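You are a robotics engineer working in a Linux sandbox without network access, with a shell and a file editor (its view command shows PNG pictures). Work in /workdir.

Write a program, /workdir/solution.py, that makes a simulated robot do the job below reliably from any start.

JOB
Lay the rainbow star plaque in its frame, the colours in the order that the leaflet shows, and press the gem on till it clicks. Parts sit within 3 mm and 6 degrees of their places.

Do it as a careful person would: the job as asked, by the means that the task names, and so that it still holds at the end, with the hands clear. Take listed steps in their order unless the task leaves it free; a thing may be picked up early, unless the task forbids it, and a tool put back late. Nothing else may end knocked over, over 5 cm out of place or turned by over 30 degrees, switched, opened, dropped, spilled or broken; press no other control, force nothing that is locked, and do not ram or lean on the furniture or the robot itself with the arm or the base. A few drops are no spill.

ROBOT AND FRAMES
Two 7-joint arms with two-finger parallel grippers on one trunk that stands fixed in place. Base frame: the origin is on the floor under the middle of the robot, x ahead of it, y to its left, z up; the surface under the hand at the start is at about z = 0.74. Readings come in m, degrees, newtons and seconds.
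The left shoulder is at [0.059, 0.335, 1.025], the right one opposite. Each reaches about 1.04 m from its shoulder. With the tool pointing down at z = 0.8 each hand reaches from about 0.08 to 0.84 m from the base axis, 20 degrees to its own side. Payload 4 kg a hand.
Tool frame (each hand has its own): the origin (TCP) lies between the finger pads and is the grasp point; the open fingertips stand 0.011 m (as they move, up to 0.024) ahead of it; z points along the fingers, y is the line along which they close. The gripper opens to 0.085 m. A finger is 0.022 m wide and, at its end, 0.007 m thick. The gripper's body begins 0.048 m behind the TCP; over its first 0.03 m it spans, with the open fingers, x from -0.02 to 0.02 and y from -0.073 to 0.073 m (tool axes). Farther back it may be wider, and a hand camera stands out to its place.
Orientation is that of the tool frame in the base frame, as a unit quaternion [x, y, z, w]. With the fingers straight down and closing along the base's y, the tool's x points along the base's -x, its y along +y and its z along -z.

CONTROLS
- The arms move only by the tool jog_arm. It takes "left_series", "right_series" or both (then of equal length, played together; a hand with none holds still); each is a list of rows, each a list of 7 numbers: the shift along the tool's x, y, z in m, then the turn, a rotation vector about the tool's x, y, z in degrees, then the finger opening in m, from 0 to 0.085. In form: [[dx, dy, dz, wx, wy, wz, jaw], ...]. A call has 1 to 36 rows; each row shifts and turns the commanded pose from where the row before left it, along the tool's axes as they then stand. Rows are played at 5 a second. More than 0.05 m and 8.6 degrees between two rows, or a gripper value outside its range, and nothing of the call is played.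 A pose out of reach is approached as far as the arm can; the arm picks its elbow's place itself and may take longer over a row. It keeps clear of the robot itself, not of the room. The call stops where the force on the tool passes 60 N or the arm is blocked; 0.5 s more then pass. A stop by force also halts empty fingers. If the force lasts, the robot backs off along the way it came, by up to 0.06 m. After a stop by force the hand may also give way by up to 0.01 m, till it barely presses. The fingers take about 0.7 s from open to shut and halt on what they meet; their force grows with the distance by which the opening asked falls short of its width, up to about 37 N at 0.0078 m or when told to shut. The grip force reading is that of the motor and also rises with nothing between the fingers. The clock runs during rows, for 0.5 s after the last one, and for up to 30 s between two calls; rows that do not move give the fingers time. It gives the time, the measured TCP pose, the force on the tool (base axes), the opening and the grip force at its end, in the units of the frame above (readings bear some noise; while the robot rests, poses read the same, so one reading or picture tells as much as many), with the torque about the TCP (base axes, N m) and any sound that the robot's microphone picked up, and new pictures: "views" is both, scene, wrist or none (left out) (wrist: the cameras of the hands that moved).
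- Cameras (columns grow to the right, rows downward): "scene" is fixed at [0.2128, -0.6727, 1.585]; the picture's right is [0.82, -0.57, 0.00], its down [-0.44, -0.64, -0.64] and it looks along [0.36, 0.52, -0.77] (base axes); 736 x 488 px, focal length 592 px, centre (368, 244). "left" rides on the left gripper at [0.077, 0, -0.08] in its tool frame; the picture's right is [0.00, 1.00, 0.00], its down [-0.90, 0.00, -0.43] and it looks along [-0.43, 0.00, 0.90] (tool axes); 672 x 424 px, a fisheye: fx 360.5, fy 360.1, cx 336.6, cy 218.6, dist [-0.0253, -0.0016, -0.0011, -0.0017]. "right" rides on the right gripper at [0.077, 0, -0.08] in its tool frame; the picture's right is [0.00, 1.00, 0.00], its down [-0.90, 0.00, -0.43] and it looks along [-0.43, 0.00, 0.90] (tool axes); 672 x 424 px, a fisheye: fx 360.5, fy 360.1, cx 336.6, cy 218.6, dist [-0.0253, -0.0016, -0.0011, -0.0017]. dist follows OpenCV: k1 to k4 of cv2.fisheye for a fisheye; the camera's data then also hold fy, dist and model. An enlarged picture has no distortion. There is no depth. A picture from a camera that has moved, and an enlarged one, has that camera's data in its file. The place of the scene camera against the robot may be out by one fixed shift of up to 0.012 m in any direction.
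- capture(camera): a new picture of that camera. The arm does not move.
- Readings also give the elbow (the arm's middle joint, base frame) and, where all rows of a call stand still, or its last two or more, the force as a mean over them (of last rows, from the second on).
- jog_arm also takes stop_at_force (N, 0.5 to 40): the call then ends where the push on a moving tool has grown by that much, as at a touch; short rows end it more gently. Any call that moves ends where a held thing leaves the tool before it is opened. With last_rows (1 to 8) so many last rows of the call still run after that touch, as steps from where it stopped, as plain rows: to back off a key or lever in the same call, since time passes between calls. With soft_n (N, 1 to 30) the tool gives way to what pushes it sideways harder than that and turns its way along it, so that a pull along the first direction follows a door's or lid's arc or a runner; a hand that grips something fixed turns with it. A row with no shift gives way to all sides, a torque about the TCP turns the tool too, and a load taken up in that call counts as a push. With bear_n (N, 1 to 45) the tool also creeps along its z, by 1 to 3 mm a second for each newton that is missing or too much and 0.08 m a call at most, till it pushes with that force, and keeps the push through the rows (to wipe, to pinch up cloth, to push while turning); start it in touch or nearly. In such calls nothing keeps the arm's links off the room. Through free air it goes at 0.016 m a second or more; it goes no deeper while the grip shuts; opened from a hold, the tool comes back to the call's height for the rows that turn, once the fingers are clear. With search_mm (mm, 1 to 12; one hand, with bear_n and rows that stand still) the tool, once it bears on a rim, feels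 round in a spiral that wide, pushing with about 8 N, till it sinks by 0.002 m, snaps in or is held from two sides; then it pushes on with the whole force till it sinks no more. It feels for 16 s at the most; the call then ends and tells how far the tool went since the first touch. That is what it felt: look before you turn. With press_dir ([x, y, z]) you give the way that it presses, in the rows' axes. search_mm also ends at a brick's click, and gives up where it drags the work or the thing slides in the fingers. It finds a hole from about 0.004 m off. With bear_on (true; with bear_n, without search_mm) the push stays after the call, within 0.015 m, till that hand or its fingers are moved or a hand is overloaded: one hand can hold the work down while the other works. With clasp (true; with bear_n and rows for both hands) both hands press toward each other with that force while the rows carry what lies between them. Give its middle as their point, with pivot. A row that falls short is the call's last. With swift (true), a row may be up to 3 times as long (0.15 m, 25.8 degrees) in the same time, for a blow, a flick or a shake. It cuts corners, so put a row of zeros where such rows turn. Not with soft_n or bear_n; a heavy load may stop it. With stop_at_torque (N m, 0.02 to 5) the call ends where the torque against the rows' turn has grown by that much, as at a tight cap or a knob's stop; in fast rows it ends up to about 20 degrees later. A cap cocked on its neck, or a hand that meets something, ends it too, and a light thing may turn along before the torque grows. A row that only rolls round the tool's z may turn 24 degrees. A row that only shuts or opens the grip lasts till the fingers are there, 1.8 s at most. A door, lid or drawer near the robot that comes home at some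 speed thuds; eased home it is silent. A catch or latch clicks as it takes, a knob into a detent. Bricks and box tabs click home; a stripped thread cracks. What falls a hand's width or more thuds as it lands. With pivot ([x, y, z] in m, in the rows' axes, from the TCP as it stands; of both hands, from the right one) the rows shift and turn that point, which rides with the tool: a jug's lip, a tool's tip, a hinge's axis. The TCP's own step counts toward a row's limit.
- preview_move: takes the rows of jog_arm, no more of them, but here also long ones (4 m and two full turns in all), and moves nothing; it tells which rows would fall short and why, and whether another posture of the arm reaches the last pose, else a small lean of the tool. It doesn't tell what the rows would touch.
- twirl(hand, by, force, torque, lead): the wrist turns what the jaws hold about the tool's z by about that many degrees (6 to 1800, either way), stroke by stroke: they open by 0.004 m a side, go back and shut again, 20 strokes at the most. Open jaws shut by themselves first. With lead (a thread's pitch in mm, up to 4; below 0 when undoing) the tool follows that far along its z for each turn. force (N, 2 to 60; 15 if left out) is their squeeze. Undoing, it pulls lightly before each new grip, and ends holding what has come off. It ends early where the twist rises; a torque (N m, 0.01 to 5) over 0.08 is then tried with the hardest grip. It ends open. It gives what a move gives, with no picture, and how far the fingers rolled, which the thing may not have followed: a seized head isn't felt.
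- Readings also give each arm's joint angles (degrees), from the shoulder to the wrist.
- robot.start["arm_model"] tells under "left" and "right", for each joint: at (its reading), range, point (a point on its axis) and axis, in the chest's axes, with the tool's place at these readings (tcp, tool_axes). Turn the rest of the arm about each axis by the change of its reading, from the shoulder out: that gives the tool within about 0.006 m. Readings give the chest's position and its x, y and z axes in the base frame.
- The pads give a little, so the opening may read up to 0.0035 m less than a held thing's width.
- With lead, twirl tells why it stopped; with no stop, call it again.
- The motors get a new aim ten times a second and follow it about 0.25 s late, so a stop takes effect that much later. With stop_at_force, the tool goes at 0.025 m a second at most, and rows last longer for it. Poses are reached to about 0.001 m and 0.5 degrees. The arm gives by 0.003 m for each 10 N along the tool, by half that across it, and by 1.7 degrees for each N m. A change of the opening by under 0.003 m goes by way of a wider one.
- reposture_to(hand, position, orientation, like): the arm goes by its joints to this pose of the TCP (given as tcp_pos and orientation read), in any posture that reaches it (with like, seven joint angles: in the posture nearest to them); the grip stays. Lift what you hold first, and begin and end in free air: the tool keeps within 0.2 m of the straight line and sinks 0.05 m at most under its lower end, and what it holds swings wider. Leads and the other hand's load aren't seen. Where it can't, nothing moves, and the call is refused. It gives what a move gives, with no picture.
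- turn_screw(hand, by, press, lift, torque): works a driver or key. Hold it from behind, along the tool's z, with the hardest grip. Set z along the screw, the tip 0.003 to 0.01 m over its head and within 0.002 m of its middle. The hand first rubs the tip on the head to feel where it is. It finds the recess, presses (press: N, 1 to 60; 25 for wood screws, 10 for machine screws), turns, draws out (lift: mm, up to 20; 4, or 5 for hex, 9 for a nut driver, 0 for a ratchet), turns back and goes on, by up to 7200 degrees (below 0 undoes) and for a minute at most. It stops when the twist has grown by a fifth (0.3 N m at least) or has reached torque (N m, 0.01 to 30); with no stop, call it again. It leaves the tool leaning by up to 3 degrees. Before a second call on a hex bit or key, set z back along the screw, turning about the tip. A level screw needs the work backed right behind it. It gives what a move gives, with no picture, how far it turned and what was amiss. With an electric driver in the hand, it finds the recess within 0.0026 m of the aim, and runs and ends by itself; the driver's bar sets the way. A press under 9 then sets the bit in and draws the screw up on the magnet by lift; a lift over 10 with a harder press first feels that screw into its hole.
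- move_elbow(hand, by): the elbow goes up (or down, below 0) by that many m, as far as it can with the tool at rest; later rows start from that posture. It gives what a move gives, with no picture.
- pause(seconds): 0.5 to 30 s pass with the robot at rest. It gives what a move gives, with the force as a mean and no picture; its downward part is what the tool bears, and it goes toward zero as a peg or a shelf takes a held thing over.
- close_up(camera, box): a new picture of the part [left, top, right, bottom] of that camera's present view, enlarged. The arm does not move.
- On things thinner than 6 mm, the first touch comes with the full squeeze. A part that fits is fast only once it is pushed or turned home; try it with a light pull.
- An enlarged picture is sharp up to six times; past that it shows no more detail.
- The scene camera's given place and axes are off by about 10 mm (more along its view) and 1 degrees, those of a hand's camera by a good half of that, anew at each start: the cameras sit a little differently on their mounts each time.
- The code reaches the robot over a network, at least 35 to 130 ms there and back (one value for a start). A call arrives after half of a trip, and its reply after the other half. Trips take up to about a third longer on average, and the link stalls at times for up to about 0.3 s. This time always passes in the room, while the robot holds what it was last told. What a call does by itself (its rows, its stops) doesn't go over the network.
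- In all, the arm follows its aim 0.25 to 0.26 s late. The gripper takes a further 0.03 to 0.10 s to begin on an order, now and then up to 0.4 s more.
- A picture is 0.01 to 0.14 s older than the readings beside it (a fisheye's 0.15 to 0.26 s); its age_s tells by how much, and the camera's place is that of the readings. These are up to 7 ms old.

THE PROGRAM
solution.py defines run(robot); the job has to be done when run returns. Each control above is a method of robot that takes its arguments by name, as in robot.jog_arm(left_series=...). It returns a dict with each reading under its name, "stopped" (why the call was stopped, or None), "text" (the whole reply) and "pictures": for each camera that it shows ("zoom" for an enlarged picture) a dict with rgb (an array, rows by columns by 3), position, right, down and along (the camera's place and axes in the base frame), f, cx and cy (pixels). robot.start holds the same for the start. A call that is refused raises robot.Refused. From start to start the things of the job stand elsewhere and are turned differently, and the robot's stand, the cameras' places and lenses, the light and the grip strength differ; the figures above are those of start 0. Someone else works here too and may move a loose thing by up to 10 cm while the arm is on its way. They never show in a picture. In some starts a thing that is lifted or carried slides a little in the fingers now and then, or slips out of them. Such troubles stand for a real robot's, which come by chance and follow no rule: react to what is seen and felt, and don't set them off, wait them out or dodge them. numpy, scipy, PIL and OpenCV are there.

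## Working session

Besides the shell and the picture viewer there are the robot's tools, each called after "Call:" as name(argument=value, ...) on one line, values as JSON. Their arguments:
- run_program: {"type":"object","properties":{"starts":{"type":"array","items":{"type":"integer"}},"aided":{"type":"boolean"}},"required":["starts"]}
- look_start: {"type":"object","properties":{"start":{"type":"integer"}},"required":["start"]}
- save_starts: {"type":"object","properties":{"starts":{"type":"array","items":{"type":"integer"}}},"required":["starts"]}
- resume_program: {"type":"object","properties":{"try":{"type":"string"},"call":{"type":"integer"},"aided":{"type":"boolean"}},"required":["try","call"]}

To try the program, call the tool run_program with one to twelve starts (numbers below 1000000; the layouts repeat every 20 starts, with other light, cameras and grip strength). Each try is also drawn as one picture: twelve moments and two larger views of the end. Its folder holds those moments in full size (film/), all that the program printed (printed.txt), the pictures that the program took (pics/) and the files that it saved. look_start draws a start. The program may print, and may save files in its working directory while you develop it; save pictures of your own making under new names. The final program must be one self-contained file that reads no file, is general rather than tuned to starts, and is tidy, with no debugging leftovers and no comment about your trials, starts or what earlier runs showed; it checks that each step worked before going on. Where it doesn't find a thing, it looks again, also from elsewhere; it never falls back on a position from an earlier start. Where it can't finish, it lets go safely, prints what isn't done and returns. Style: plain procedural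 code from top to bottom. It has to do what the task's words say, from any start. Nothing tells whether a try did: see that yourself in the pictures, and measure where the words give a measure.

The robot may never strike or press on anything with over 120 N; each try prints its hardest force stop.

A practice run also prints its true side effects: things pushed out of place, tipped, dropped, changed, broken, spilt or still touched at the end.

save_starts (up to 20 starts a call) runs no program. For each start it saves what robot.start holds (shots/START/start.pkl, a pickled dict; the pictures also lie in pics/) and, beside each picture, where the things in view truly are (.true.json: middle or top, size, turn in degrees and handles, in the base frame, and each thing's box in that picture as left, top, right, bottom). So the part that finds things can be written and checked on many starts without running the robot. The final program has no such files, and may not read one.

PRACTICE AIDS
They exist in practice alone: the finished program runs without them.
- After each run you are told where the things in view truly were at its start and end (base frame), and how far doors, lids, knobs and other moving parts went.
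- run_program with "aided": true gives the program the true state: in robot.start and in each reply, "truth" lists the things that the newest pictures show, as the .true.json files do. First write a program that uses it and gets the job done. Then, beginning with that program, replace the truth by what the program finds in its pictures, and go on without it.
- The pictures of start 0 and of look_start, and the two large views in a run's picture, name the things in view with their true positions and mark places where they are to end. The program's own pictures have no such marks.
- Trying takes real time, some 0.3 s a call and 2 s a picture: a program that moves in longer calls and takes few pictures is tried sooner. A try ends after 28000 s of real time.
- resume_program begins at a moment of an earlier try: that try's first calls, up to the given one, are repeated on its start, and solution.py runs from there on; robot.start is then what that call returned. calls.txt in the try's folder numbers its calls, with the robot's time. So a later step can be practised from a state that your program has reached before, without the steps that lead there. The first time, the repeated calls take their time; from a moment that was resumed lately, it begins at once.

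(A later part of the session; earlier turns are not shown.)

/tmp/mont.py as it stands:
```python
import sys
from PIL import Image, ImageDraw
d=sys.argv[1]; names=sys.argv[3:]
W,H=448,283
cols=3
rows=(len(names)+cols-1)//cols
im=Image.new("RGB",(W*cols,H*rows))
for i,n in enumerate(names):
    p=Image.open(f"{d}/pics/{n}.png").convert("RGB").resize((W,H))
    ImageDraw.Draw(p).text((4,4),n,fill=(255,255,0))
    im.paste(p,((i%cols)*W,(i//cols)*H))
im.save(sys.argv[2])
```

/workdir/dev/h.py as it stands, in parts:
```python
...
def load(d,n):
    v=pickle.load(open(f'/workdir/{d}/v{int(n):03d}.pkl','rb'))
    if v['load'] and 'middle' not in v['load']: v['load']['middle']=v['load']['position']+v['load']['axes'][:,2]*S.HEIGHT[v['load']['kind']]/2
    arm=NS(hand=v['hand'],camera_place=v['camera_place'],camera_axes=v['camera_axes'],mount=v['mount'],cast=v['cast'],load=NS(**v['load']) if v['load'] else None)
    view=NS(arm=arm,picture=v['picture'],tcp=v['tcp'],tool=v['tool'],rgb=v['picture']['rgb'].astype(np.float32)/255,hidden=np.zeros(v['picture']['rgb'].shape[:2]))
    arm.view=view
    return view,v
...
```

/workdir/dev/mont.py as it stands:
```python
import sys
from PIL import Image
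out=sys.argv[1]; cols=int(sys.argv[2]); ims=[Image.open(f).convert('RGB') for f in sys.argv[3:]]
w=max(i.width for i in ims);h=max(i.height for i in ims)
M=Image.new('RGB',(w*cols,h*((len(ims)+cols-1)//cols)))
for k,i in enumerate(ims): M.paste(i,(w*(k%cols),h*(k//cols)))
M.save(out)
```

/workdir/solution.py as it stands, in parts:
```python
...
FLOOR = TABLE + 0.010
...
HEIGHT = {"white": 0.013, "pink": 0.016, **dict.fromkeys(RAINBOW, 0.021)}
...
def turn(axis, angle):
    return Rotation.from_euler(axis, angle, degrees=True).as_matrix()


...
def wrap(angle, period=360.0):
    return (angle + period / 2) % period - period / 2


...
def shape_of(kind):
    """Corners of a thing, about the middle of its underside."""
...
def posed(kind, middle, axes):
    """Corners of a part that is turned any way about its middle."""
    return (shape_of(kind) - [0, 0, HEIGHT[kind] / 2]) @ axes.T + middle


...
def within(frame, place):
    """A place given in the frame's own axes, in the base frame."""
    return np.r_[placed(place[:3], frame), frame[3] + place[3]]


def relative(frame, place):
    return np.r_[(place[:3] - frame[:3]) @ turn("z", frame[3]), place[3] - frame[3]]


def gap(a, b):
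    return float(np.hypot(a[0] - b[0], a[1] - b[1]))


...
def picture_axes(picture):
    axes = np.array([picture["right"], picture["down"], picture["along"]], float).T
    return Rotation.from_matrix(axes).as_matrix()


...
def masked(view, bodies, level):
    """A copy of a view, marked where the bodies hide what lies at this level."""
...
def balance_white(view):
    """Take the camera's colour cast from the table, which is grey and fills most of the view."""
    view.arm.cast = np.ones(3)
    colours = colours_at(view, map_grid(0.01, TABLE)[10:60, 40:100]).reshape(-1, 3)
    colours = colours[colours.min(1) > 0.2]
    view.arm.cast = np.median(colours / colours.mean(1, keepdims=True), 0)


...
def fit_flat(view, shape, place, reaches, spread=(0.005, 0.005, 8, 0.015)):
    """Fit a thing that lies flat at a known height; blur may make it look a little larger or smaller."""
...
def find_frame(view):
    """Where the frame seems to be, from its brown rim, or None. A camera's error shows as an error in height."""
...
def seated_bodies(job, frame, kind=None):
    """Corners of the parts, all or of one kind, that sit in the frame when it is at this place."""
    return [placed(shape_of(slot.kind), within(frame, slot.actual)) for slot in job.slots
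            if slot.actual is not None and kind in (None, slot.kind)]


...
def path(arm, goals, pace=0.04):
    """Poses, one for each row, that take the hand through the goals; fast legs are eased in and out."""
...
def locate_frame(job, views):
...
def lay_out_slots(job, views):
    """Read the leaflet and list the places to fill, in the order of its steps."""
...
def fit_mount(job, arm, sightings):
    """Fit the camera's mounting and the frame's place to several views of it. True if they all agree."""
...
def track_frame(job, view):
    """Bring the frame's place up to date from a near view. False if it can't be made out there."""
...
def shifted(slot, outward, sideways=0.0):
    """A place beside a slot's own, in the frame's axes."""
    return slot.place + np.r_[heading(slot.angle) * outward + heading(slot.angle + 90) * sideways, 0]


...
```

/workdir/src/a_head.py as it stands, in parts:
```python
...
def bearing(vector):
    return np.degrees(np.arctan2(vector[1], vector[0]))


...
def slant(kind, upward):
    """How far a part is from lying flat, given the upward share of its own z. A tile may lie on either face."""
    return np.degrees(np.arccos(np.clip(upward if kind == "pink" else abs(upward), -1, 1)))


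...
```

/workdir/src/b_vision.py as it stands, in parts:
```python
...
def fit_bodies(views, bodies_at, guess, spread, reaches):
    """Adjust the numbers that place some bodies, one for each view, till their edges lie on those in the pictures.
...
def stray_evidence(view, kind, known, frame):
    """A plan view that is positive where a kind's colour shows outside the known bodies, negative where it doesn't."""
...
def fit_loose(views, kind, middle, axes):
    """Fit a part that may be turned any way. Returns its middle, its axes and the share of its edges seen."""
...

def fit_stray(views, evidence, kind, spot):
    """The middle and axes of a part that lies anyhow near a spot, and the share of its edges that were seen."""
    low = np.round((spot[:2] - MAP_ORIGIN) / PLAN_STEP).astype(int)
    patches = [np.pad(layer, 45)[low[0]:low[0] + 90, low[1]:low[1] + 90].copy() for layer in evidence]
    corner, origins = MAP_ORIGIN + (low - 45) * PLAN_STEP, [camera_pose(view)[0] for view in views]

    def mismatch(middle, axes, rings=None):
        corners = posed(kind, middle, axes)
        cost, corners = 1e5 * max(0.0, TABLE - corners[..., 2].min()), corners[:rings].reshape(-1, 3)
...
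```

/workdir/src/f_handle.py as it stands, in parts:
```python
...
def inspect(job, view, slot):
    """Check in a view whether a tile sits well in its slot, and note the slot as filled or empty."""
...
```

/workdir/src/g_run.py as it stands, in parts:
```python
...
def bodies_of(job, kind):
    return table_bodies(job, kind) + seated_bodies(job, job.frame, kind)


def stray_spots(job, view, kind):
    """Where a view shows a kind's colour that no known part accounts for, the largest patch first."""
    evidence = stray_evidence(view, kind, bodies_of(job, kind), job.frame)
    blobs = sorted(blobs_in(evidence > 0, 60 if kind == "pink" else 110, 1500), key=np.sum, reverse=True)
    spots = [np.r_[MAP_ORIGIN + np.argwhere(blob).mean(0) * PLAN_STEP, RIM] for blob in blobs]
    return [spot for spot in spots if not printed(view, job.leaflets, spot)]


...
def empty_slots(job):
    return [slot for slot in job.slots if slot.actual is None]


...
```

```bash
cd /workdir && sed -n 1275,1520p solution.py
```

```text
# ---------------------------------------------------------------- laying the parts

def shifted(slot, outward, sideways=0.0):
    """A place beside a slot's own, in the frame's axes."""
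    return slot.place + np.r_[heading(slot.angle) * outward + heading(slot.angle + 90) * sideways, 0]


def line_up(job, arm, place, yaw):
    """Hold the part over a place in the frame, look, and return the pose that would set it there."""
    for _ in range(4):
        goal = within(job.frame, place)
        travel(job, arm, raised(pose_for(arm, goal, yaw), CARRY - goal[2]), look=True)
        check_load(arm)
        if not measure_load(arm):
            raise Mishap("the part has shifted in the fingers")
        if not track_frame(job, arm.view):
            raise Mishap("the frame isn't where it was")
        pose = pose_for(arm, within(job.frame, place), yaw)
        if not reachable(arm, pose, slack=1):
            raise Mishap("this grip no longer suits the slot")
        if gap(pose, arm.pose) < 0.008 and max(abs(pose[3:] - arm.pose[3:])) < 6:
            return pose
    raise Mishap("the frame doesn't stay put")


def lower_tile(job, arm, slot, yaw):
    """Lower the held tile into its slot by touch. Returns how far it then hangs above the floor."""
    white = slot.kind == "white"
    points = hand_points(arm.load.width, arm.load.width + LET_GO_GAP)
    for outward, sideways in np.array(NUDGES[:2] if white else NUDGES) / 1000:
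        pose = line_up(job, arm, shifted(slot, outward - (0.004 if white else 0.0002), sideways), yaw)
        drop = max(0.0018, 0.0012 - clearance(height_map(job), points, pose))
        if drop > MOST_DROP[slot.kind] + 0.002:
            raise Mishap("this grip no longer suits the slot")
        # A star tile passes the pin and its tall neighbours farther out, and moves in above the white tiles.
        wide = moved(pose, heading(job.frame[3] + slot.angle) * 0.0022)
        way = [raised(pose, 0.018)] if white else [raised(wide, 0.032), raised(wide, 0.0185), raised(pose, 0.0165)]
        move(job, arm, way[0], pace=0.008)
        short = feel(job, arm, *way[1:], raised(pose, drop))
        check_load(arm)
        if short < min(0.0015, 0.009 - drop) or not short:
            return drop
        hoist(job, arm)
    raise Mishap(f"the {slot.kind} tile doesn't go in")


def insert_tile(job, arm, slot, yaw):
    """Set the held tile in, ease it toward the rim to leave room for the rest, and let go."""
    drop = lower_tile(job, arm, slot, yaw)
    if slot.kind == "white":
        side = np.sign(np.sin(np.radians(2 * (arm.pose[3] + 90 - job.frame[3] - slot.angle))))
        place, push = shifted(slot, -0.0006, -0.002 * side), heading(job.frame[3] + slot.angle + 30 * side) * 0.008
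    else:
        place, push = shifted(slot, 0.0014), None
    move(job, arm, raised(pose_for(arm, within(job.frame, place), yaw), drop), pace=0.001)
    let_go(job, arm, push)


def press_gem(job, arm, slot, yaw):
    """Thread the gem on the pin, feeling round for it if need be, and press till it clicks."""
    for _ in range(3):
        pose = line_up(job, arm, slot.place, yaw)
        move(job, arm, raised(pose, 0.012), pace=0.008)
        feel(job, arm, raised(pose, -0.001), pace=0.001)
        for force in (10, 18, 28):
            short = measured(arm)[0][2] - pose[2]
            if job.clicked or arm.load is None or short > (0.009 if force == 10 else 0.003):
                break
            search = {"search_mm": 3} if short > 0.003 else {}
            play(job, arm, [arm.pose] * 8, bear_n=force, press_dir=(-tool_axes(arm.pose)[2]).tolist(), **search)
            resume_from_reading(arm)
        if job.clicked:
            slot.actual = slot.place
            let_go(job, arm)
            return
        check_load(arm)
        hoist(job, arm)
    raise Mishap("the gem doesn't click on")


def seat(job, slot, place):
    """Count a slot as filled if a tile at this place, given in the base frame, sits well in it."""
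    actual = relative(job.frame, place)
    stars = any(other.actual is not None for other in job.slots if other.kind != "white")
    limit = 0.002 if slot.kind == "white" and not stars else 0.0028
    fits = (gap(actual, slot.place) < limit and abs(actual[2] - slot.place[2]) < 0.002
            and abs(wrap(actual[3] - slot.place[3], 180)) < 5)
    if fits:
        slot.actual = actual
    return fits


def inspect(job, view, slot):
    """Check in a view whether a tile sits well in its slot, and note the slot as filled or empty."""
    guess = within(job.frame, shifted(slot, 0 if slot.kind == "white" else 0.001))
    view = masked(view, seated_bodies(job, job.frame), FLOOR + HEIGHT[slot.kind])
    place, share = fit_flat(view, shape_of(slot.kind)[:1], guess, (0.002, 0.001, 0.0006))
    slot.actual = None
    return share > 0.6 and seat(job, slot, place)


# ---------------------------------------------------------------- putting things right

def bodies_of(job, kind):
    return table_bodies(job, kind) + seated_bodies(job, job.frame, kind)


def stray_spots(job, view, kind):
    """Where a view shows a kind's colour that no known part accounts for, the largest patch first."""
    evidence = stray_evidence(view, kind, bodies_of(job, kind), job.frame)
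    blobs = sorted(blobs_in(evidence > 0, 60 if kind == "pink" else 110, 1500), key=np.sum, reverse=True)
    spots = [np.r_[MAP_ORIGIN + np.argwhere(blob).mean(0) * PLAN_STEP, RIM] for blob in blobs]
    return [spot for spot in spots if not printed(view, job.leaflets, spot)]


def nearest_arm(job, spot):
    return min(job.arms, key=lambda arm: gap(arm.shoulder, spot) - 0.05 * (arm is job.busy))


def rescue(job, kind, spot):
    """Measure a part from three sides and, unless it lies well, set it down flat. True if it was moved."""
    arm = nearest_arm(job, spot)
    angles = [(30, 12), (140, 12), (250, 12)]
    views = look_at(job, arm, spot, angles if swing_of(arm, arm.pose) < 140 else angles[::-1])
    if len(views) < 2:
        return False
    evidence = [stray_evidence(view, kind, bodies_of(job, kind), job.frame) for view in views]
    middle, axes, share = fit_stray(views, evidence, kind, spot)
    place = np.r_[middle - axes[:, 2] * HEIGHT[kind] / 2, bearing(axes[:, 0])]
    if share < 0.57:
        return False
    if kind == "pink" and slant(kind, axes[2, 2]) < 20:
        if job.clicked and gap(place, job.frame) < 0.004:
            job.slots[-1].actual = job.slots[-1].place
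            return False
        if abs(place[2] - TABLE) < 0.004 and gap(place, job.frame) > FRAME_OUTER + 0.025:
            note_parts(job, [SimpleNamespace(kind=kind, place=np.r_[place[:2], TABLE, 0], score=0)])
            return False
    if kind != "pink" and slant(kind, axes[2, 2]) < 5 and gap(place, job.frame) < FRAME_INNER:
        if track_frame(job, views[-1]) and any(seat(job, slot, place) for slot in job.slots if slot.kind == kind):
            return False
    plan = plan_lift(job, kind, middle, axes)
    if plan is None:
        raise Mishap(f"the fingers can't get at the stray {kind} part")
    travel(job, plan.arm, raised(plan.pick, HOVER), jaw=plan.jaw)
    grasp(job, plan, kind, middle, axes)
    put_aside(job, plan.arm)
    return True


def view_frame(job):
    """A view of the frame from above, with its place and the parts round it brought up to date."""
    for _ in range(3):
        arm, before = nearest_arm(job, job.frame), job.frame
        for view in look_at(job, arm, np.r_[job.frame[:2], RIM], [(np.clip(swing_of(arm, arm.pose), 20, 100), -18)]):
            if not track_frame(job, view):
                seek_frame(job)
            elif gap(before, job.frame) < 0.004:
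                note_parts(job, find_parts(view, job.frame, job.leaflets))
                return view
    raise Mishap("the frame can't be looked over")


def take_out_stray(job, view):
    """Take one part off the frame that a view shows lying on it out of place. False if there is none."""
    strays = [(kind, spot) for kind in HEIGHT if kind == "white" or not bodies_of(job, kind)
              for spot in stray_spots(job, view, kind) if gap(spot, job.frame) < FRAME_OUTER + 0.04]
    return any(rescue(job, kind, spot) for kind, spot in strays)


def tidy_frame(job):
    """Look the frame over till it holds nothing but tiles that sit well."""
    for _ in range(4):
        view = view_frame(job)
        if not take_out_stray(job, view):
            seated = [inspect(job, view, slot) for slot in job.slots[:-1] if slot.actual is not None]
            if all(seated) or not take_out_stray(job, view):
                return


def pin_pose(job, arm):
    """The pose, leaning back toward the shoulder, in which the fingers hold the frame's pin above the tiles."""
    level = max([TABLE + 0.018] + [corners[..., 2].max() for corners in seated_bodies(job, job.frame)])
    grip = SimpleNamespace(angle=0, tilt=20, shift=0.005, height=0.0055, width=PIN_WIDTH)
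    return grip_pose(arm, grip, with_swing(arm, np.r_[job.frame[:2], level], 15), 0)


def slide_frame(job, shift):
    """Take the frame by its pin and slide it over the table."""
    arm = nearest_arm(job, job.frame)
    pose = pin_pose(job, arm)
    travel(job, arm, raised(pose, HOVER), jaw=0.06, look=True)
    if not track_frame(job, arm.view) or gap(pin_pose(job, arm), pose) > 0.01:
        raise Mishap("the frame isn't where it was")
    pose = pin_pose(job, arm)
    move(job, arm, raised(pose, 0.022), jaw=PIN_WIDTH + PICK_GAP)
    if feel(job, arm, pose) < 0.003:
        set_jaw(job, arm, 0.0)
    if not 0.002 < opening(arm) < PIN_WIDTH + 0.003:
        raise Mishap("the fingers didn't close on the pin")
    start = measured(arm)[0]
    play(job, arm, path(arm, [moved(arm.pose, shift)], 0.003), stop_at_force=10.0)
    job.frame = job.frame + np.r_[(measured(arm)[0] - start)[:2], 0, 0]
    let_go(job, arm)


def too_far(job, slot):
    """Whether the frame stands so far out that a slot can't be reached with ease."""
    return gap(job.frame, (0, 0)) > FRAME_NEAR and not any(grip.cost + strain(job, arm, put) < 2
                                                           for arm, grip, put, _ in list_puts(job, slot))


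def draw_frame_near(job):
    """Slide the frame a little toward the robot, along the line that keeps it clearest of the parts."""
    shifts = [heading(bearing(-job.frame) + aside) * FRAME_STEP for aside in (0, -20, 20, -40, 40)]
    slide_frame(job, max(shifts, key=lambda shift: min([0.14] + [gap(part.place, job.frame[:3] + shift)
                                                                 for part in job.parts])))
    tidy_frame(job)


def choose_part(job, kind):
    """A part of this kind that lies flat on the table. If none is known, the table is searched."""
    for spots in ([], SURVEY_SPOTS, SEARCH_SPOTS, SURVEY_SPOTS):
        views = survey(job, spots)
        note_parts(job, [part for view in views for part in find_parts(view, job.frame, job.leaflets)])
        if not any(part.kind == kind for part in job.parts):
            strays = [spot for view in views for spot in stray_spots(job, view, kind)
                      if job.bare[tuple(((spot[:2] - MAP_ORIGIN) / MAP_STEP).astype(int))]]
            for spot in sorted(strays, key=lambda spot: gap(spot, job.frame))[:4]:
                if rescue(job, kind, spot) or any(part.kind == kind for part in job.parts):
                    break
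        known = [part for part in job.parts if part.kind == kind]
        if known:
            return min(known, key=lambda part: gap(part.place, job.frame) - 0.01 * part.score)
    raise Mishap(f"no {kind} part is to be seen")


def lay_flat(job, kind):
    """Make sure that the next part of a kind lies flat and free. The gem may need several turns to get upright."""
    for _ in range(5 if kind == "pink" else 1):
        part = choose_part(job, kind)
        forget(job, part)
        if not rescue(job, kind, part.place[:3] + [0, 0, HEIGHT[kind] / 2]):
            return
```

```bash
cd /workdir && cat src/z_dev.py; cat dev/h.py; cat dev/t_tf2.py; cat runs/029_start206/pics/199_right.json; ls runs/029_start206/pics | grep -v png | head
```

```text
import pickle, time, os
np.set_printoptions(suppress=True, linewidth=250, precision=3)
_D = SimpleNamespace(n=0, t=0, calls=0)
def note(*a):
    with open("log.txt", "a") as f:
        print(f"[{_D.calls} {_D.t:.0f}]", *a, file=f)
def log_move(job, arm, pose, err, drift, options):
    r = arm.reading
    _D.t = r["t"]; _D.calls += 1
    extra = [(k, v) for k, v in r.items() if k.startswith("sound") or "heard" in k]
    lines = [l for l in r["text"].split("\n") if not l.startswith(("t:", "left_", "right_", "chest", "left joints", "right joints"))]
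    tag = ""
    if arm.view is not None:
        _D.n += 1; tag = f"VIEW{_D.n}"
        v = arm.view
        with open(f"v{_D.n:03d}.pkl", "wb") as f:
            pickle.dump(dict(hand=arm.hand, picture=v.picture, tcp=v.tcp, tool=v.tool, mount=arm.mount, cast=arm.cast, frame=job.frame,
                             load=None if not arm.load else dict(vars(arm.load)), truth=r.get("truth"), camera_place=arm.camera_place, camera_axes=arm.camera_axes,
                             slots=[dict(vars(s)) for s in job.slots], leaflets=job.leaflets), f)
    note("  mv", arm.hand[0], pose, np.round(err * 1000, 1), np.round(np.degrees(drift), 1), "w", r[arm.hand + "_gripper_width"], "F", r[arm.hand + "_force"], "j7", r[arm.hand + "_joint angles"][6], "ez", r[arm.hand + "_elbow"][2], options or "", tag, "|".join(lines)[:260])
def dump(job):
    note("leaflets", [l[:, :2].round(3).ravel().tolist() for l in job.leaflets])
    for p in job.parts: note("part", p.kind, p.place, np.array(p.q))
    h = height_map(job)
    cv2.imwrite("heights.png", (np.sqrt((h - TABLE).clip(0) / 0.27) * 225 + 30 * job.bare)[::-1, ::-1].astype(np.uint8))
def truth_near(arm, middle):
    t = [e for e in arm.reading.get("truth") or [] if "tile" in e["name"] or "gem" in e["name"]]
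    if not t: return ""
    e = min(t, key=lambda e: np.linalg.norm(np.array(e["centre"]) - middle))
    return f"TRUE {e['name'][:4]} {e['centre']} yaw {e['yaw']} tilt {e['tilt']}"
def keep(job, troubled=False):
    if UNTIL and sum(s.actual is not None for s in job.slots) >= UNTIL: raise Exception("until")
    arms = [dict(vars(a), view=None, lens=None, reading=None) for a in job.arms]
    d = dict(vars(job), troubled=troubled, robot=None, arms=arms, busy=job.busy and job.busy.hand, balked=[], scenery=job.scenery.astype(np.float32))
    import zlib
    open(f"state{_D.calls:04d}.z", "wb").write(zlib.compress(pickle.dumps(d)))
def restore(job):
    if not RESUME: return False
    import zlib, base64
    d = pickle.loads(zlib.decompress(base64.b64decode(RESUME)))
    for a, old in zip(job.arms, d["arms"]):
        vars(a).update(old, reading=job.robot.start)
    vars(job).update(d, robot=job.robot, arms=job.arms, busy=next((a for a in job.arms if a.hand == d["busy"]), None))
    _D.calls = RESUME_CALL
    return d['troubled']
_make_arm = make_arm
def make_arm(hand, start):
    return _make_arm(hand, start) if not RESUME else SimpleNamespace(hand=hand)
def provoke(job, arm, slot):
    if not DROP or slot.tries > DROP.get("tries", 1) or arm.load is None or (DROP.get("kinds") and slot.kind not in DROP["kinds"]): return
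    rng = np.random.default_rng([DROP["seed"], _D.calls, int(job.frame[0] * 1000)])
    if rng.random() > DROP["p"]: return
    for _ in range(200):
        xy = job.frame[:3] + heading(rng.uniform(0, 360)) * DROP["radius"] * rng.uniform() ** 0.6
        pose = with_swing(arm, np.r_[xy[:2], arm.pose[2] + rng.uniform(0, 0.02) + abs(DROP["lean"]) / 3000], np.clip(swing_of(arm, arm.pose) + rng.uniform(-60, 60), 20, 320),
                          DROP.get("tilt") or np.clip(arm.pose[4] + rng.uniform(-1, 0.5) * DROP["lean"], -70, 30), rng.uniform(-0.7, 0.7) * DROP["lean"])
        if reachable(arm, pose) and clearance(height_map(job), hand_points(0.06, 0.06), pose) > 0.005:
            travel(job, arm, pose)
            set_jaw(job, arm, opening(arm) + 0.025)
            arm.load = None
            raise Mishap("PROVOKED " + slot.kind)
def shove(job, slot):
    if SHOVE and slot is job.slots[SHOVE["at"]] and slot.tries == 1:
        for _ in range(SHOVE["n"]):
            slide_frame(job, np.r_[SHOVE["by"], 0]); view_frame(job); note("shoved", job.frame)
import sys,pickle,numpy as np,cv2
sys.path.insert(0,'/workdir')
import solution as S
from types import SimpleNamespace as NS
def load(d,n):
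    v=pickle.load(open(f'/workdir/{d}/v{int(n):03d}.pkl','rb'))
    if v['load'] and 'middle' not in v['load']: v['load']['middle']=v['load']['position']+v['load']['axes'][:,2]*S.HEIGHT[v['load']['kind']]/2
    arm=NS(hand=v['hand'],camera_place=v['camera_place'],camera_axes=v['camera_axes'],mount=v['mount'],cast=v['cast'],load=NS(**v['load']) if v['load'] else None)
    view=NS(arm=arm,picture=v['picture'],tcp=v['tcp'],tool=v['tool'],rgb=v['picture']['rgb'].astype(np.float32)/255,hidden=np.zeros(v['picture']['rgb'].shape[:2]))
    arm.view=view
    return view,v
def draw(view,corners_list,zoom=4,pad=25,box=None,edges=None):
    px=[S.project(view,c.reshape(-1,3)).reshape(c.shape[:-1]+(2,)) for c in corners_list]
    allp=np.vstack([p.reshape(-1,2) for p in px])
    l,t=np.maximum(allp.min(0)-pad,0).astype(int); r,b=(allp.max(0)+pad).astype(int)
    if box: l,t,r,b=box
    im=cv2.resize(view.picture['rgb'][t:b,l:r],None,fx=zoom,fy=zoom,interpolation=cv2.INTER_CUBIC).copy()
    for p in px:
        for ring in p:
            q=((ring-[l,t]+0.5)*zoom-0.5)
            cv2.polylines(im,[np.round(q*16).astype(np.int32)],True,(0,255,0),1,cv2.LINE_AA,4)
    if edges is not None:
        for q in edges.pixels:
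            cv2.circle(im,tuple(np.round(((q-[l,t]+0.5)*zoom-0.5)).astype(int)),1,(255,255,0),-1)
    return im
def mont(ims,name='m',c=3):
    H=max(i.shape[0] for i in ims);W=max(i.shape[1] for i in ims)
    ims=[np.pad(i,((0,H-i.shape[0]),(0,W-i.shape[1]),(0,0))) for i in ims]
    while len(ims)%c: ims.append(ims[0]*0)
    cv2.imwrite(f'/workdir/pics/{name}.png',np.vstack([np.hstack(ims[i:i+c]) for i in range(0,len(ims),c)])[...,::-1])
from h import *
import re,glob,time,importlib.util
spec=importlib.util.spec_from_file_location('old','/tmp/old_solution.py'); O=importlib.util.module_from_spec(spec); spec.loader.exec_module(O)
S.note=O.note=lambda *a:None
S.find_frame=O.find_frame=lambda v:None
rng=np.random.default_rng(0)
for d in sys.argv[1:]:
    last=None; ns=[]
    for l in open('/workdir/runs/'+d+'/log.txt'):
        m=re.search(r'VIEW(\d+)',l)
        if m: last=int(m.group(1))
        if '] frame ' in l and last not in ns: ns.append(last)
    rows=[]; t=0
    for n in ns:
        view,v=load('runs/'+d,n)
        tr=[t for t in v['truth'] or [] if 'frame' in t['name']]
        if not tr: continue
        true=np.array(tr[0]['centre']); f=v['frame'].copy(); f[:2]=true[:2]+rng.normal(0,.0015,2)
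        r=[n]
        for M in (O,S):
            job=NS(frame=f.copy(),leaflets=[],slots=[NS(**s) for s in v['slots']]); t0=time.time(); M.track_frame(job,view); dt=time.time()-t0
            r+=[*(job.frame[:2]-true[:2])*1000,M.track_frame.q]
        t+=dt; rows.append(r)
    R=np.array(rows); eo=np.hypot(*(R[:,1:3]-np.median(R[:,1:3],0)).T); en=np.hypot(*(R[:,4:6]-np.median(R[:,4:6],0)).T)
    print(d,len(R),'old',np.percentile(eo,[50,90,100]).round(1),'new',np.percentile(en,[50,90,100]).round(1),'q',np.percentile(R[:,6],[0,10,50]).round(2),'t',round(t/len(R),2),'bad',[(int(r[0]),round(float(e),1),round(float(r[6]),2)) for r,e in zip(R,en) if e>1.3],flush=True)
{"position": [0.5251, 0.0057, 0.9477], "right": [0.5049, 0.8632, -0.0007], "down": [0.8242, -0.4818, 0.2975], "along": [0.2565, -0.1508, -0.9548], "f": 360.5, "cx": 336.6, "cy": 218.6, "fy": 360.1, "dist": [-0.0253, -0.0016, -0.0011, -0.0017], "model": "fisheye", "age_s": 0.203}000_left.json
000_right.json
000_scene.json
004_left.json
005_left.json
009_right.json
011_right.json
012_right.json
014_right.json
015_right.json
```

```bash
cd /workdir && cat > dev/t_206.py <<'E'
import sys,json,glob,numpy as np,cv2
sys.path.insert(0,'/workdir')
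import solution as S
from types import SimpleNamespace as NS
from PIL import Image
np.set_printoptions(suppress=True,precision=2,linewidth=200)
d='/workdir/runs/029_start206/pics/'
def pic(n):
    p=json.load(open(d+n+'.json')); p['rgb']=np.array(Image.open(d+n+'.png').convert('RGB')); return p
def mkarm(hand):
    p=pic('000_'+hand); tool=np.diag([-1,1,-1.])
    return NS(hand=hand,camera_place=np.array([0.077,0,-0.08]),camera_axes=tool.T@S.picture_axes(p),mount=np.zeros(6),cast=np.ones(3),load=None)
arms={h:mkarm(h) for h in ('left','right')}
def view(n):
    arm=arms[n.split('_')[1]]; p=pic(n); tool=S.picture_axes(p)@arm.camera_axes.T
    return NS(arm=arm,picture=p,tcp=np.array(p['position'])-tool@arm.camera_place,tool=tool,rgb=p['rgb'].astype(np.float32)/255,hidden=np.zeros(p['rgb'].shape[:2]))
S.balance_white(view('004_left')); S.balance_white(view('009_right'))
job=NS(frame=np.array([0,0,S.TABLE,0.]),leaflets=[],slots=[],parts=[])
S.locate_frame(job,[view(n) for n in ['011_right','009_right','005_left','004_left']])
for hand,ns in (('right',['012','014','015','017','018']),('left',['024','026','027','029','030','032'])):
    s=[(v,S.find_frame(v)) for v in (view(n+'_'+hand) for n in ns)]
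    s=[x for x in s if x[1] is not None]
    print(hand,len(s),S.fit_mount(job,arms[hand],s),arms[hand].mount*1000,job.frame*1000)
vs=[view(n) for n in ['004_left','005_left','009_right','011_right']]
print(S.lay_out_slots(job,vs),[s.kind for s in job.slots])
def probe(v,slot):
    guess=S.within(job.frame,S.shifted(slot,0 if slot.kind=='white' else .001))
    vv=S.masked(v,S.seated_bodies(job,job.frame),S.FLOOR+S.HEIGHT[slot.kind])
    place,share=S.fit_flat(vv,S.shape_of(slot.kind)[:1],guess,(.002,.001,.0006))
    a=S.relative(job.frame,place); dd=(a[:3]-slot.place[:3])@S.turn('z',slot.angle)*1000
    return f"{slot.kind[:2]} {dd[0]:+.1f},{dd[1]:+.1f},{S.wrap(a[3]-slot.place[3],180):+.1f} q{share:.2f}"
if __name__=='__main__':
    for s in job.slots[:9]: s.actual=s.place
    for n in ['199_right','201_right','204_right','205_right','207_right','208_right','218_right','219_right','220_right','228_right','256_right','260_right','302_right']:
        v=view(n); ok=S.track_frame(job,v)
        print(n,ok,job.frame[[0,1,3]]*[1000,1000,1],' | '.join(probe(v,s) for s in job.slots[6:10]))
E
python3 dev/t_206.py
```

```text
right 5 True [ 1.5  -2.6  -5.18 -7.75 10.34  0.42] [613.47 -29.11 740.   191.24]
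left 6 True [-1.27  4.54  5.61 -0.65  6.86  1.  ] [ 614.1   -29.28  740.   -189.03]
True ['white', 'white', 'white', 'white', 'white', 'white', 'red', 'orange', 'yellow', 'green', 'blue', 'purple', 'pink']
199_right True [617.56 -27.3   -0.68] re +1.3,-0.0,-0.1 q0.96 | or +1.1,-0.3,-0.2 q0.98 | ye +1.5,-0.3,-0.1 q1.00 | gr +2.0,+0.2,+1.0 q0.96
201_right True [617.46 -27.61  -0.67] re +1.5,+0.1,+0.0 q0.98 | or +1.6,-0.4,-1.1 q0.85 | ye +1.5,-0.2,+0.0 q1.00 | gr +2.1,+0.2,+0.4 q0.98
204_right True [617.39 -27.46  -0.74] re +1.5,-0.2,+0.1 q0.91 | or +1.1,+0.1,+0.0 q0.98 | ye +1.3,-0.0,-0.1 q1.00 | gr +2.5,+0.2,+0.7 q1.00
205_right True [616.94 -27.61  -0.7 ] re +1.0,+0.0,+0.1 q0.96 | or +0.8,-0.2,-0.5 q0.98 | ye +1.4,-0.3,+0.0 q1.00 | gr +1.8,+0.1,+0.5 q1.00
207_right True [617.25 -27.19  -0.67] re +1.2,+0.3,+0.1 q1.00 | or +0.9,+0.3,+0.1 q0.98 | ye +0.8,-0.2,-0.2 q0.95 | gr +0.3,+0.3,-1.6 q0.72
208_right True [617.1  -27.1   -0.71] re +1.5,-0.1,+0.3 q1.00 | or +1.3,+0.2,+0.1 q1.00 | ye +1.3,+0.3,+0.4 q0.98 | gr +1.2,+0.1,+0.3 q1.00
218_right True [617.37 -27.35  -0.68] re +0.9,+0.4,-0.3 q1.00 | or +1.3,-0.5,+0.0 q1.00 | ye +1.6,-0.7,+0.2 q1.00 | gr +2.5,-0.1,+1.2 q0.98
219_right True [617.33 -27.03  -0.68] re +1.0,-0.1,+0.0 q0.96 | or +1.2,-0.2,-0.1 q0.98 | ye +1.5,-0.3,+0.2 q1.00 | gr +2.0,+0.1,+0.5 q0.98
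220_right True [617.57 -27.09  -0.65] re +1.2,+0.4,+0.2 q1.00 | or +1.0,+0.4,-0.0 q0.97 | ye +0.9,-0.2,+0.2 q0.98 | gr +0.3,+0.3,-1.5 q0.72
228_right True [617.4  -27.51  -0.75] re +1.5,-0.2,+0.5 q1.00 | or +1.3,+0.2,+0.1 q0.98 | ye +1.3,+0.4,+0.4 q1.00 | gr +1.2,+0.3,+0.4 q0.98
256_right True [617.56 -26.61  -0.65] re +0.8,+0.3,-0.2 q1.00 | or +1.5,-0.4,-1.0 q1.00 | ye +1.9,-0.7,+0.2 q1.00 | gr +2.5,+0.0,+0.9 q1.00
260_right True [617.59 -27.62  -0.71] re +1.4,-0.1,-0.1 q0.94 | or +1.1,+0.1,+0.2 q0.98 | ye +1.3,-0.1,-0.2 q0.98 | gr +2.5,+0.2,+0.8 q0.98
302_right True [616.96 -28.23  -0.76] re +1.9,+0.3,+1.8 q0.76 | or +1.0,-0.0,-0.1 q0.89 | ye +1.3,-0.1,-0.5 q0.94 | gr +1.9,-0.1,+0.4 q0.89
```

```bash
cd /workdir && cat > dev/t_206b.py <<'E'
from t_206 import *
for s in job.slots[:9]: s.actual=s.place
job.frame=np.array([.6174,-.0275,S.TABLE,-.7])
v=view('183_left'); S.track_frame(job,v); print(job.frame*1000)
for n in ['177_left','183_left','192_right']:
    pass
v=view('204_right'); S.track_frame(job,v)
for s in job.slots[:9]: print(s.kind,S.inspect(job,v,s),end='; ')
print()
v=view('199_right'); S.track_frame(job,v); print('199',job.frame*1000,probe(v,job.slots[9]))
v=view('204_right'); S.track_frame(job,v)
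spot=S.stray_spots(job,v,'green')[0]; print(spot)
for ns in (['205','207','208'],['219','220','222'],['223','224','225'],['226','227','228'],['230','231','232'],['242','243','244'],['254','256','260']):
    vs=[view(n+'_right') for n in ns]
    ev=[S.stray_evidence(v,'green',S.bodies_of(job,'green'),job.frame) for v in vs]
    m,ax,share=S.fit_stray(vs,ev,'green',spot)
    place=np.r_[m-ax[:,2]*S.HEIGHT['green']/2,S.bearing(ax[:,0])]
    slot=job.slots[9]; a=S.relative(job.frame,place); dd=(a[:3]-slot.place[:3])@S.turn('z',slot.angle)*1000
    print(ns,'share',round(share,2),'slant',round(S.slant('green',ax[2,2]),1),dd,round(S.wrap(a[3]-slot.place[3],180),1))
E
cd dev && python3 t_206b.py; cd ..; python3 /tmp/mont.py runs/029_start206 /tmp/m206.png 218_right 219_right 220_right 222_right 223_right 224_right 225_right 226_right 227_right 228_right 230_right 231_right 232_right 254_right 256_right
```

```text
right 5 True [ 1.5  -2.6  -5.18 -7.75 10.34  0.42] [613.47 -29.11 740.   191.24]
left 6 True [-1.27  4.54  5.61 -0.65  6.86  1.  ] [ 614.1   -29.28  740.   -189.03]
True ['white', 'white', 'white', 'white', 'white', 'white', 'red', 'orange', 'yellow', 'green', 'blue', 'purple', 'pink']
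[  616.3    -28.14   740.   -1126.81]
white True; white True; white True; white True; white True; white True; red True; orange True; yellow True; 
199 [ 617.55  -27.3   740.   -652.62] gr +2.0,+0.2,+1.0 q0.96
[ 0.58 -0.03  0.76]
['205', '207', '208'] share 0.57 slant 2.2 [-0.91  2.19 -0.83] 1.2
['219', '220', '222'] share 0.52 slant 4.5 [-0.43 -0.47  0.38] -1.8
['223', '224', '225'] share 0.59 slant 0.2 [-1.16  1.48 -0.6 ] 0.5
['226', '227', '228'] share 0.76 slant 1.2 [ 1.51  0.44 -0.49] 0.5
['230', '231', '232'] share 0.74 slant 1.1 [ 1.77  0.15 -0.29] 0.5
['242', '243', '244'] share 0.3 slant 62.5 [ 8.09  7.63 19.9 ] 47.3
['254', '256', '260'] share 0.86 slant 28.3 [-1.58 -3.22  6.43] -6.5
```

View /tmp/m206.png

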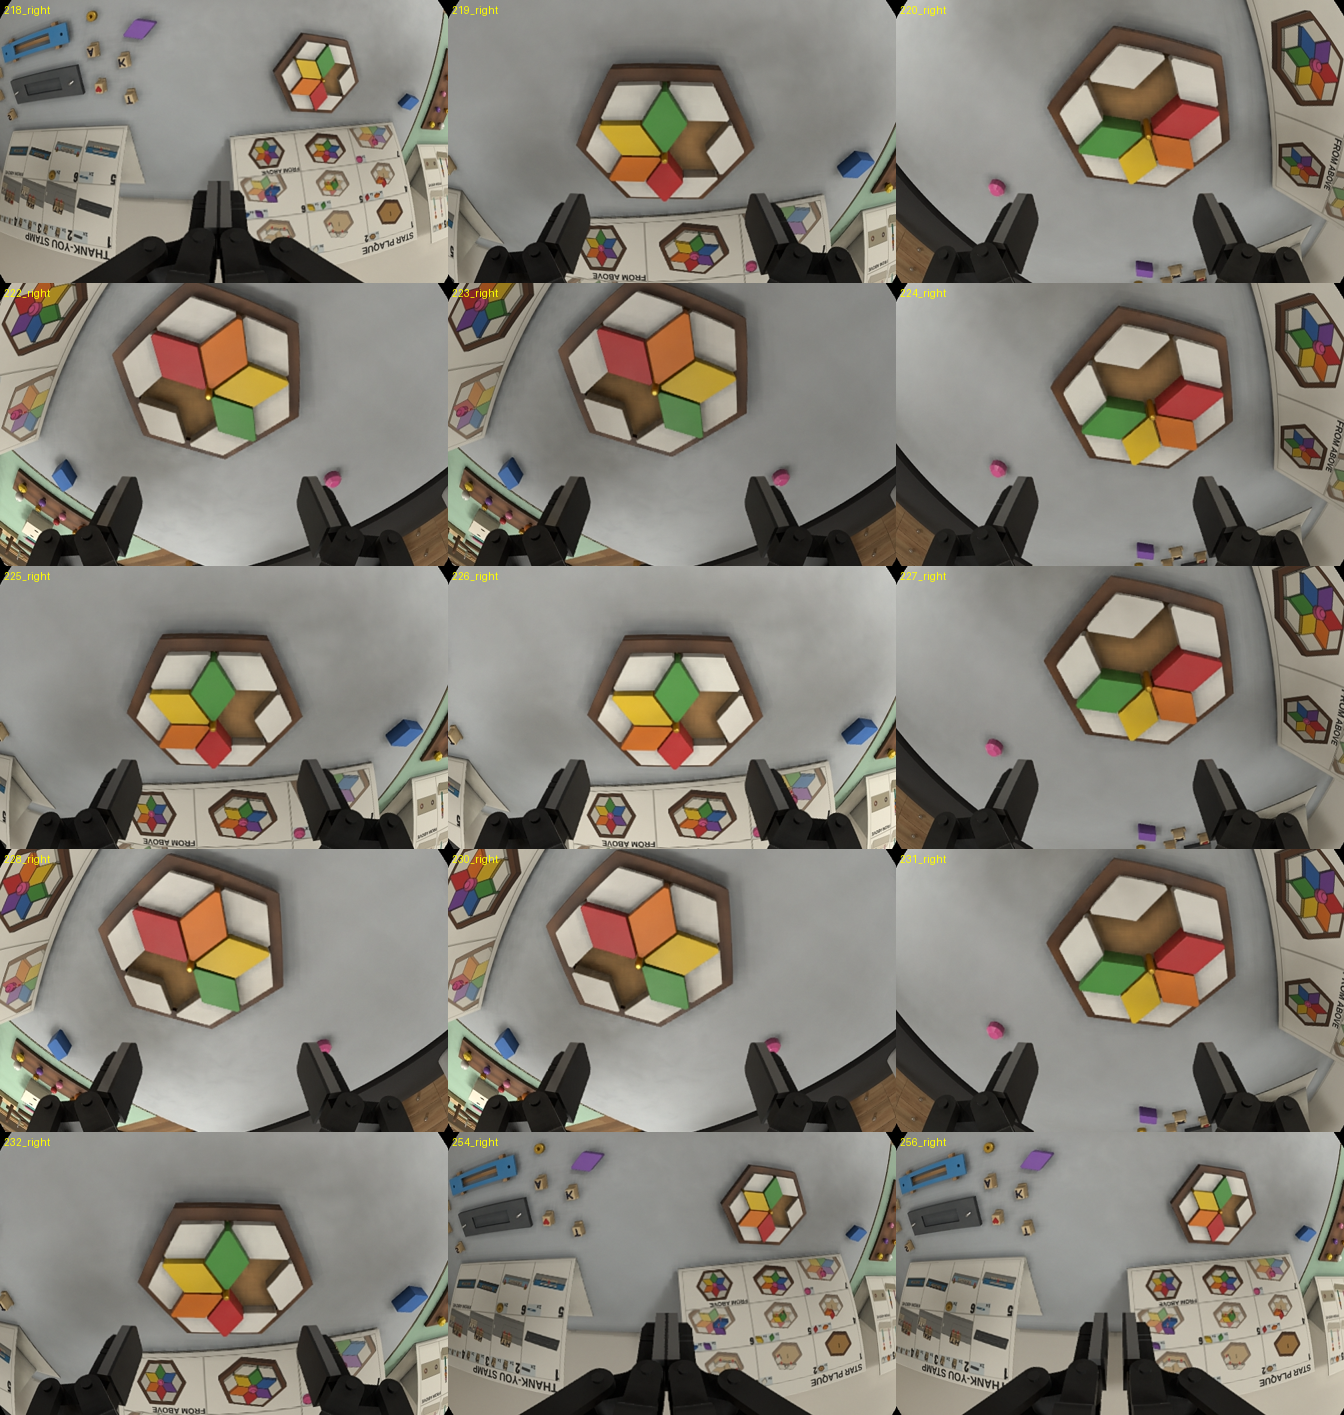

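```bash
cd /workdir && cat dev/t_fs2.py; grep -n "def rescue" -A34 src/*.py; grep -n "def middle_and_axes" -A3 src/*.py; grep -n "def fit_loose" -A10 src/*.py; grep -n "fit_loose" src/*.py; grep -c "stray" runs/0[12]*/log.txt | grep -v ":0" | wc -l; grep -h "] stray\|] rescue" runs/028*/log.txt | head -8
```

```text
from strays import *
import sys,time
seen=set()
fits=[]
S.note=lambda *a: fits.append(a[1])
for c in cases():
    key=(c.d,c.kind,tuple(c.t['centre']))
    if c.dist>.022 or key in seen: continue
    seen.add(key)
    views=[v for v,_ in c.vs]; job=job_of(c.vs[-1][1]); fits.clear(); t=time.time()
    ev=[S.stray_evidence(v,c.kind,S.bodies_of(job,c.kind),job.frame) for v in views]
    m,a,sh=S.fit_stray(views,ev,c.kind,c.spot)
    print(c.d,c.call,c.kind,((m-c.t['centre'])*1000).round(1),round(S.wrap(S.bearing(a[:,0])-c.t['yaw'],180)),round(S.slant(c.kind,a[2,2])),c.t['tilt'],round(sh,2),fits,round(time.time()-t),flush=True)
src/g_run.py:21:def rescue(job, kind, spot):
src/g_run.py-22-    """Measure a part from three sides and, unless it lies well, set it down flat. True if it was moved."""
src/g_run.py-23-    arm = nearest_arm(job, spot)
src/g_run.py-24-    angles = [(30, 12), (140, 12), (250, 12)]
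src/g_run.py-25-    views = look_at(job, arm, spot, angles if swing_of(arm, arm.pose) < 140 else angles[::-1])
src/g_run.py-26-    if len(views) < 2:
src/g_run.py-27-        return False
src/g_run.py-28-    evidence = [stray_evidence(view, kind, bodies_of(job, kind), job.frame) for view in views]
src/g_run.py-29-    middle, axes, share = fit_stray(views, evidence, kind, spot)
src/g_run.py-30-    place = np.r_[middle - axes[:, 2] * HEIGHT[kind] / 2, bearing(axes[:, 0])]
src/g_run.py-31-    note("stray", kind, spot, middle, round(place[3]), round(slant(kind, axes[2, 2])), round(share, 2), truth_near(arm, middle))  #D
src/g_run.py-32-    if share < 0.57:
src/g_run.py-33-        return False
src/g_run.py-34-    if kind == "pink" and slant(kind, axes[2, 2]) < 20:
src/g_run.py-35-        if job.clicked and gap(place, job.frame) < 0.004:
src/g_run.py-36-            job.slots[-1].actual = job.slots[-1].place
src/g_run.py-37-            return False
src/g_run.py-38-        if abs(place[2] - TABLE) < 0.004 and gap(place, job.frame) > FRAME_OUTER + 0.025:
src/g_run.py-39-            note_parts(job, [SimpleNamespace(kind=kind, place=np.r_[place[:2], TABLE, 0], score=0)])
src/g_run.py-40-            return False
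src/g_run.py-41-    if kind != "pink" and slant(kind, axes[2, 2]) < 5 and gap(place, job.frame) < FRAME_INNER:
src/g_run.py-42-        if track_frame(job, views[-1]) and any(seat(job, slot, place) for slot in job.slots if slot.kind == kind):
src/g_run.py-43-            return False
src/g_run.py-44-    plan = plan_lift(job, kind, middle, axes)
src/g_run.py-45-    if plan is None:
src/g_run.py-46-        raise Mishap(f"the fingers can't get at the stray {kind} part")
src/g_run.py-47-    note("lift", plan.arm.hand, plan.width, plan.pick, round(plan.cost, 2))  #D
src/g_run.py-48-    travel(job, plan.arm, raised(plan.pick, HOVER), jaw=plan.jaw)
src/g_run.py-49-    grasp(job, plan, kind, middle, axes)
src/g_run.py-50-    put_aside(job, plan.arm)
src/g_run.py-51-    return True
src/g_run.py-52-
src/g_run.py-53-
src/g_run.py-54-def view_frame(job):
src/g_run.py-55-    """A view of the frame from above, with its place and the parts round it brought up to date."""
src/f_handle.py:55:def middle_and_axes(part):
src/f_handle.py-56-    return part.place[:3] + [0, 0, HEIGHT[part.kind] / 2], turn("z", part.place[3])
src/f_handle.py-57-
src/f_handle.py-58-
src/b_vision.py:316:def fit_loose(views, kind, middle, axes):
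src/b_vision.py-317-    """Fit a part that may be turned any way. Returns its middle, its axes and the share of its edges seen."""
src/b_vision.py-318-
src/b_vision.py-319-    def turned(numbers):
src/b_vision.py-320-        return Rotation.from_rotvec(numbers[3:], degrees=True).as_matrix() @ axes
src/b_vision.py-321-
src/b_vision.py-322-    numbers, share = fit_bodies(views, lambda numbers: [posed(kind, numbers[:3], turned(numbers))] * len(views),
src/b_vision.py-323-                                np.r_[middle, 0, 0, 0], [0.004] * 3 + [12] * 3, (0.004, 0.003, 0.002, 0.001, 0.001))
src/b_vision.py-324-    return numbers[:3], turned(numbers), share
src/b_vision.py-325-
src/b_vision.py-326-
src/b_vision.py:316:def fit_loose(views, kind, middle, axes):
src/b_vision.py:357:    fits = [fit_loose(views, kind, *start) for start in starts]
22
[108 374] stray white [ 0.705 -0.015  0.755] [ 0.683 -0.013  0.769] -53 1 0.77 TRUE low  [0.683, -0.014, 0.769] yaw 127.0 tilt 0
[167 551] stray red [0.577 0.011 0.755] [0.576 0.004 0.773] 11 1 0.93 TRUE tall [0.576, 0.004, 0.773] yaw -169.0 tilt 180
[228 751] stray orange [0.704 0.106 0.755] [0.708 0.101 0.755] -11 90 0.78 TRUE tall [0.708, 0.1, 0.757] yaw -12.0 tilt 90
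[290 936] stray green [ 0.62  -0.004  0.755] [ 0.613 -0.006  0.771] -43 42 0.89 TRUE tall [0.613, -0.006, 0.771] yaw -43.0 tilt 43
[114 423] stray white [0.663 0.12  0.755] [0.662 0.119 0.756] -21 1 0.83 TRUE low  [0.662, 0.119, 0.756] yaw 159.0 tilt 180
[195 650] stray white [0.641 0.138 0.755] [0.637 0.137 0.769] -32 1 0.78 TRUE low  [0.637, 0.137, 0.769] yaw 148.0 tilt 0
[210 702] stray white [0.646 0.133 0.755] [0.645 0.132 0.757] 54 2 0.81 TRUE low  [0.645, 0.132, 0.756] yaw -127.0 tilt 0
```

```bash
cd /workdir && cat dev/strays.py; cp solution.py dev/solution_029.py; mkdir -p dev/src_v2 && cp src/*.py dev/src_v2/
python3 - <<'E'
import re
p='/workdir/src/b_vision.py'; s=open(p).read()
old=s[s.index("def fit_loose("):s.index("def fit_stray(")]
new='''def fit_loose(views, kind, middle, axes, rings=None):
    """Fit a part that may be turned any way. Returns its middle, its axes and the share of its edges seen."""

    def turned(numbers):
        return Rotation.from_rotvec(numbers[3:], degrees=True).as_matrix() @ axes

    def bodies(numbers):
        return [posed(kind, numbers[:3], turned(numbers))[:rings]] * len(views)

    numbers, share = fit_bodies(views, bodies, np.r_[middle, 0, 0, 0], [0.004] * 3 + [12] * 3,
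                                (0.004, 0.003, 0.002, 0.001, 0.001))
    return numbers[:3], turned(numbers), share


'''
open(p,'w').write(s.replace(old,new))
p='/workdir/src/g_run.py'; s=open(p).read()
s=s.replace('''def rescue(job, kind, spot):
''','''def measure_stray(job, views, kind, spot):
    """Fit a part that lies near a spot. A tile down in its slot is fitted by its top, as the others hide its sides."""
    for slot in empty_slots(job):
        place = within(job.frame, slot.place)
        if slot.kind == kind != "pink" and gap(place, spot) < 0.015:
            tops = [masked(view, seated_bodies(job, job.frame), FLOOR + HEIGHT[kind]) for view in views]
            fit = fit_loose(tops, kind, place[:3] + [0, 0, HEIGHT[kind] / 2], turn("z", place[3]), rings=1)
            if fit[2] > 0.8:
                return fit
    return fit_stray(views, [stray_evidence(view, kind, bodies_of(job, kind), job.frame) for view in views], kind, spot)


def rescue(job, kind, spot):
''')
s=s.replace('''    evidence = [stray_evidence(view, kind, bodies_of(job, kind), job.frame) for view in views]
    middle, axes, share = fit_stray(views, evidence, kind, spot)
''','''    middle, axes, share = measure_stray(job, views, kind, spot)
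''')
open(p,'w').write(s)
E
mkdir -p /tmp/cand && cat src/[a-y]_*.py | grep -v '#D$' > /tmp/cand/solution.py && awk 'length>120' /tmp/cand/solution.py; diff /tmp/cand/solution.py solution.py
```

```text
from h import *
import re,glob
S.note=lambda *a:None
def cases(pattern='01[35]_*', kinds=None):
    out=[]
    for d in sorted(glob.glob('/workdir/runs/'+pattern)):
        views=[]
        for l in open(d+'/log.txt'):
            m=re.search(r'VIEW(\d+)',l)
            if m: views.append((int(m.group(1)),int(l[1:].split()[0])))
            m=re.match(r'\[(\d+) \d+\] stray (\w+) \[([^\]]*)\]',l)
            if m and (kinds is None or m.group(2) in kinds):
                spot=np.array([float(x) for x in m.group(3).split()])
                ns=[n for n,c in views[-3:]]
                vs=[load(d[9:],n) for n in ns]
                tr=[t for t in vs[-1][1]['truth'] if ('low' if m.group(2)=='white' else 'cent' if m.group(2)=='pink' else 'tall') in t['name']]
                if not tr: continue
                t=min(tr,key=lambda t:S.gap(t['centre'],spot))
                out.append(NS(d=d[14:],call=int(m.group(1)),kind=m.group(2),spot=spot,ns=ns,vs=vs,t=t,dist=S.gap(t['centre'],spot)))
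    return out
def job_of(v):
    return NS(frame=v['frame'],slots=[NS(**s) for s in v['slots']],parts=[],leaflets=v['leaflets'])
if __name__=='__main__':
    for c in cases():
        if c.dist<.022: print(c.d,c.call,c.kind,c.ns,c.t['centre'],c.t['yaw'],c.t['tilt'],round(c.dist,3))
440c440
< def fit_loose(views, kind, middle, axes, rings=None):
---
> def fit_loose(views, kind, middle, axes):
446,450c446,447
<     def bodies(numbers):
<         return [posed(kind, numbers[:3], turned(numbers))[:rings]] * len(views)
< 
<     numbers, share = fit_bodies(views, bodies, np.r_[middle, 0, 0, 0], [0.004] * 3 + [12] * 3,
<                                 (0.004, 0.003, 0.002, 0.001, 0.001))
---
>     numbers, share = fit_bodies(views, lambda numbers: [posed(kind, numbers[:3], turned(numbers))] * len(views),
>                                 np.r_[middle, 0, 0, 0], [0.004] * 3 + [12] * 3, (0.004, 0.003, 0.002, 0.001, 0.001))
1397,1408d1393
< def measure_stray(job, views, kind, spot):
<     """Fit a part that lies near a spot. A tile down in its slot is fitted by its top, as the others hide its sides."""
<     for slot in empty_slots(job):
<         place = within(job.frame, slot.place)
<         if slot.kind == kind != "pink" and gap(place, spot) < 0.015:
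<             tops = [masked(view, seated_bodies(job, job.frame), FLOOR + HEIGHT[kind]) for view in views]
<             fit = fit_loose(tops, kind, place[:3] + [0, 0, HEIGHT[kind] / 2], turn("z", place[3]), rings=1)
<             if fit[2] > 0.8:
<                 return fit
<     return fit_stray(views, [stray_evidence(view, kind, bodies_of(job, kind), job.frame) for view in views], kind, spot)
< 
< 
1416c1401,1402
<     middle, axes, share = measure_stray(job, views, kind, spot)
---
>     evidence = [stray_evidence(view, kind, bodies_of(job, kind), job.frame) for view in views]
>     middle, axes, share = fit_stray(views, evidence, kind, spot)
```

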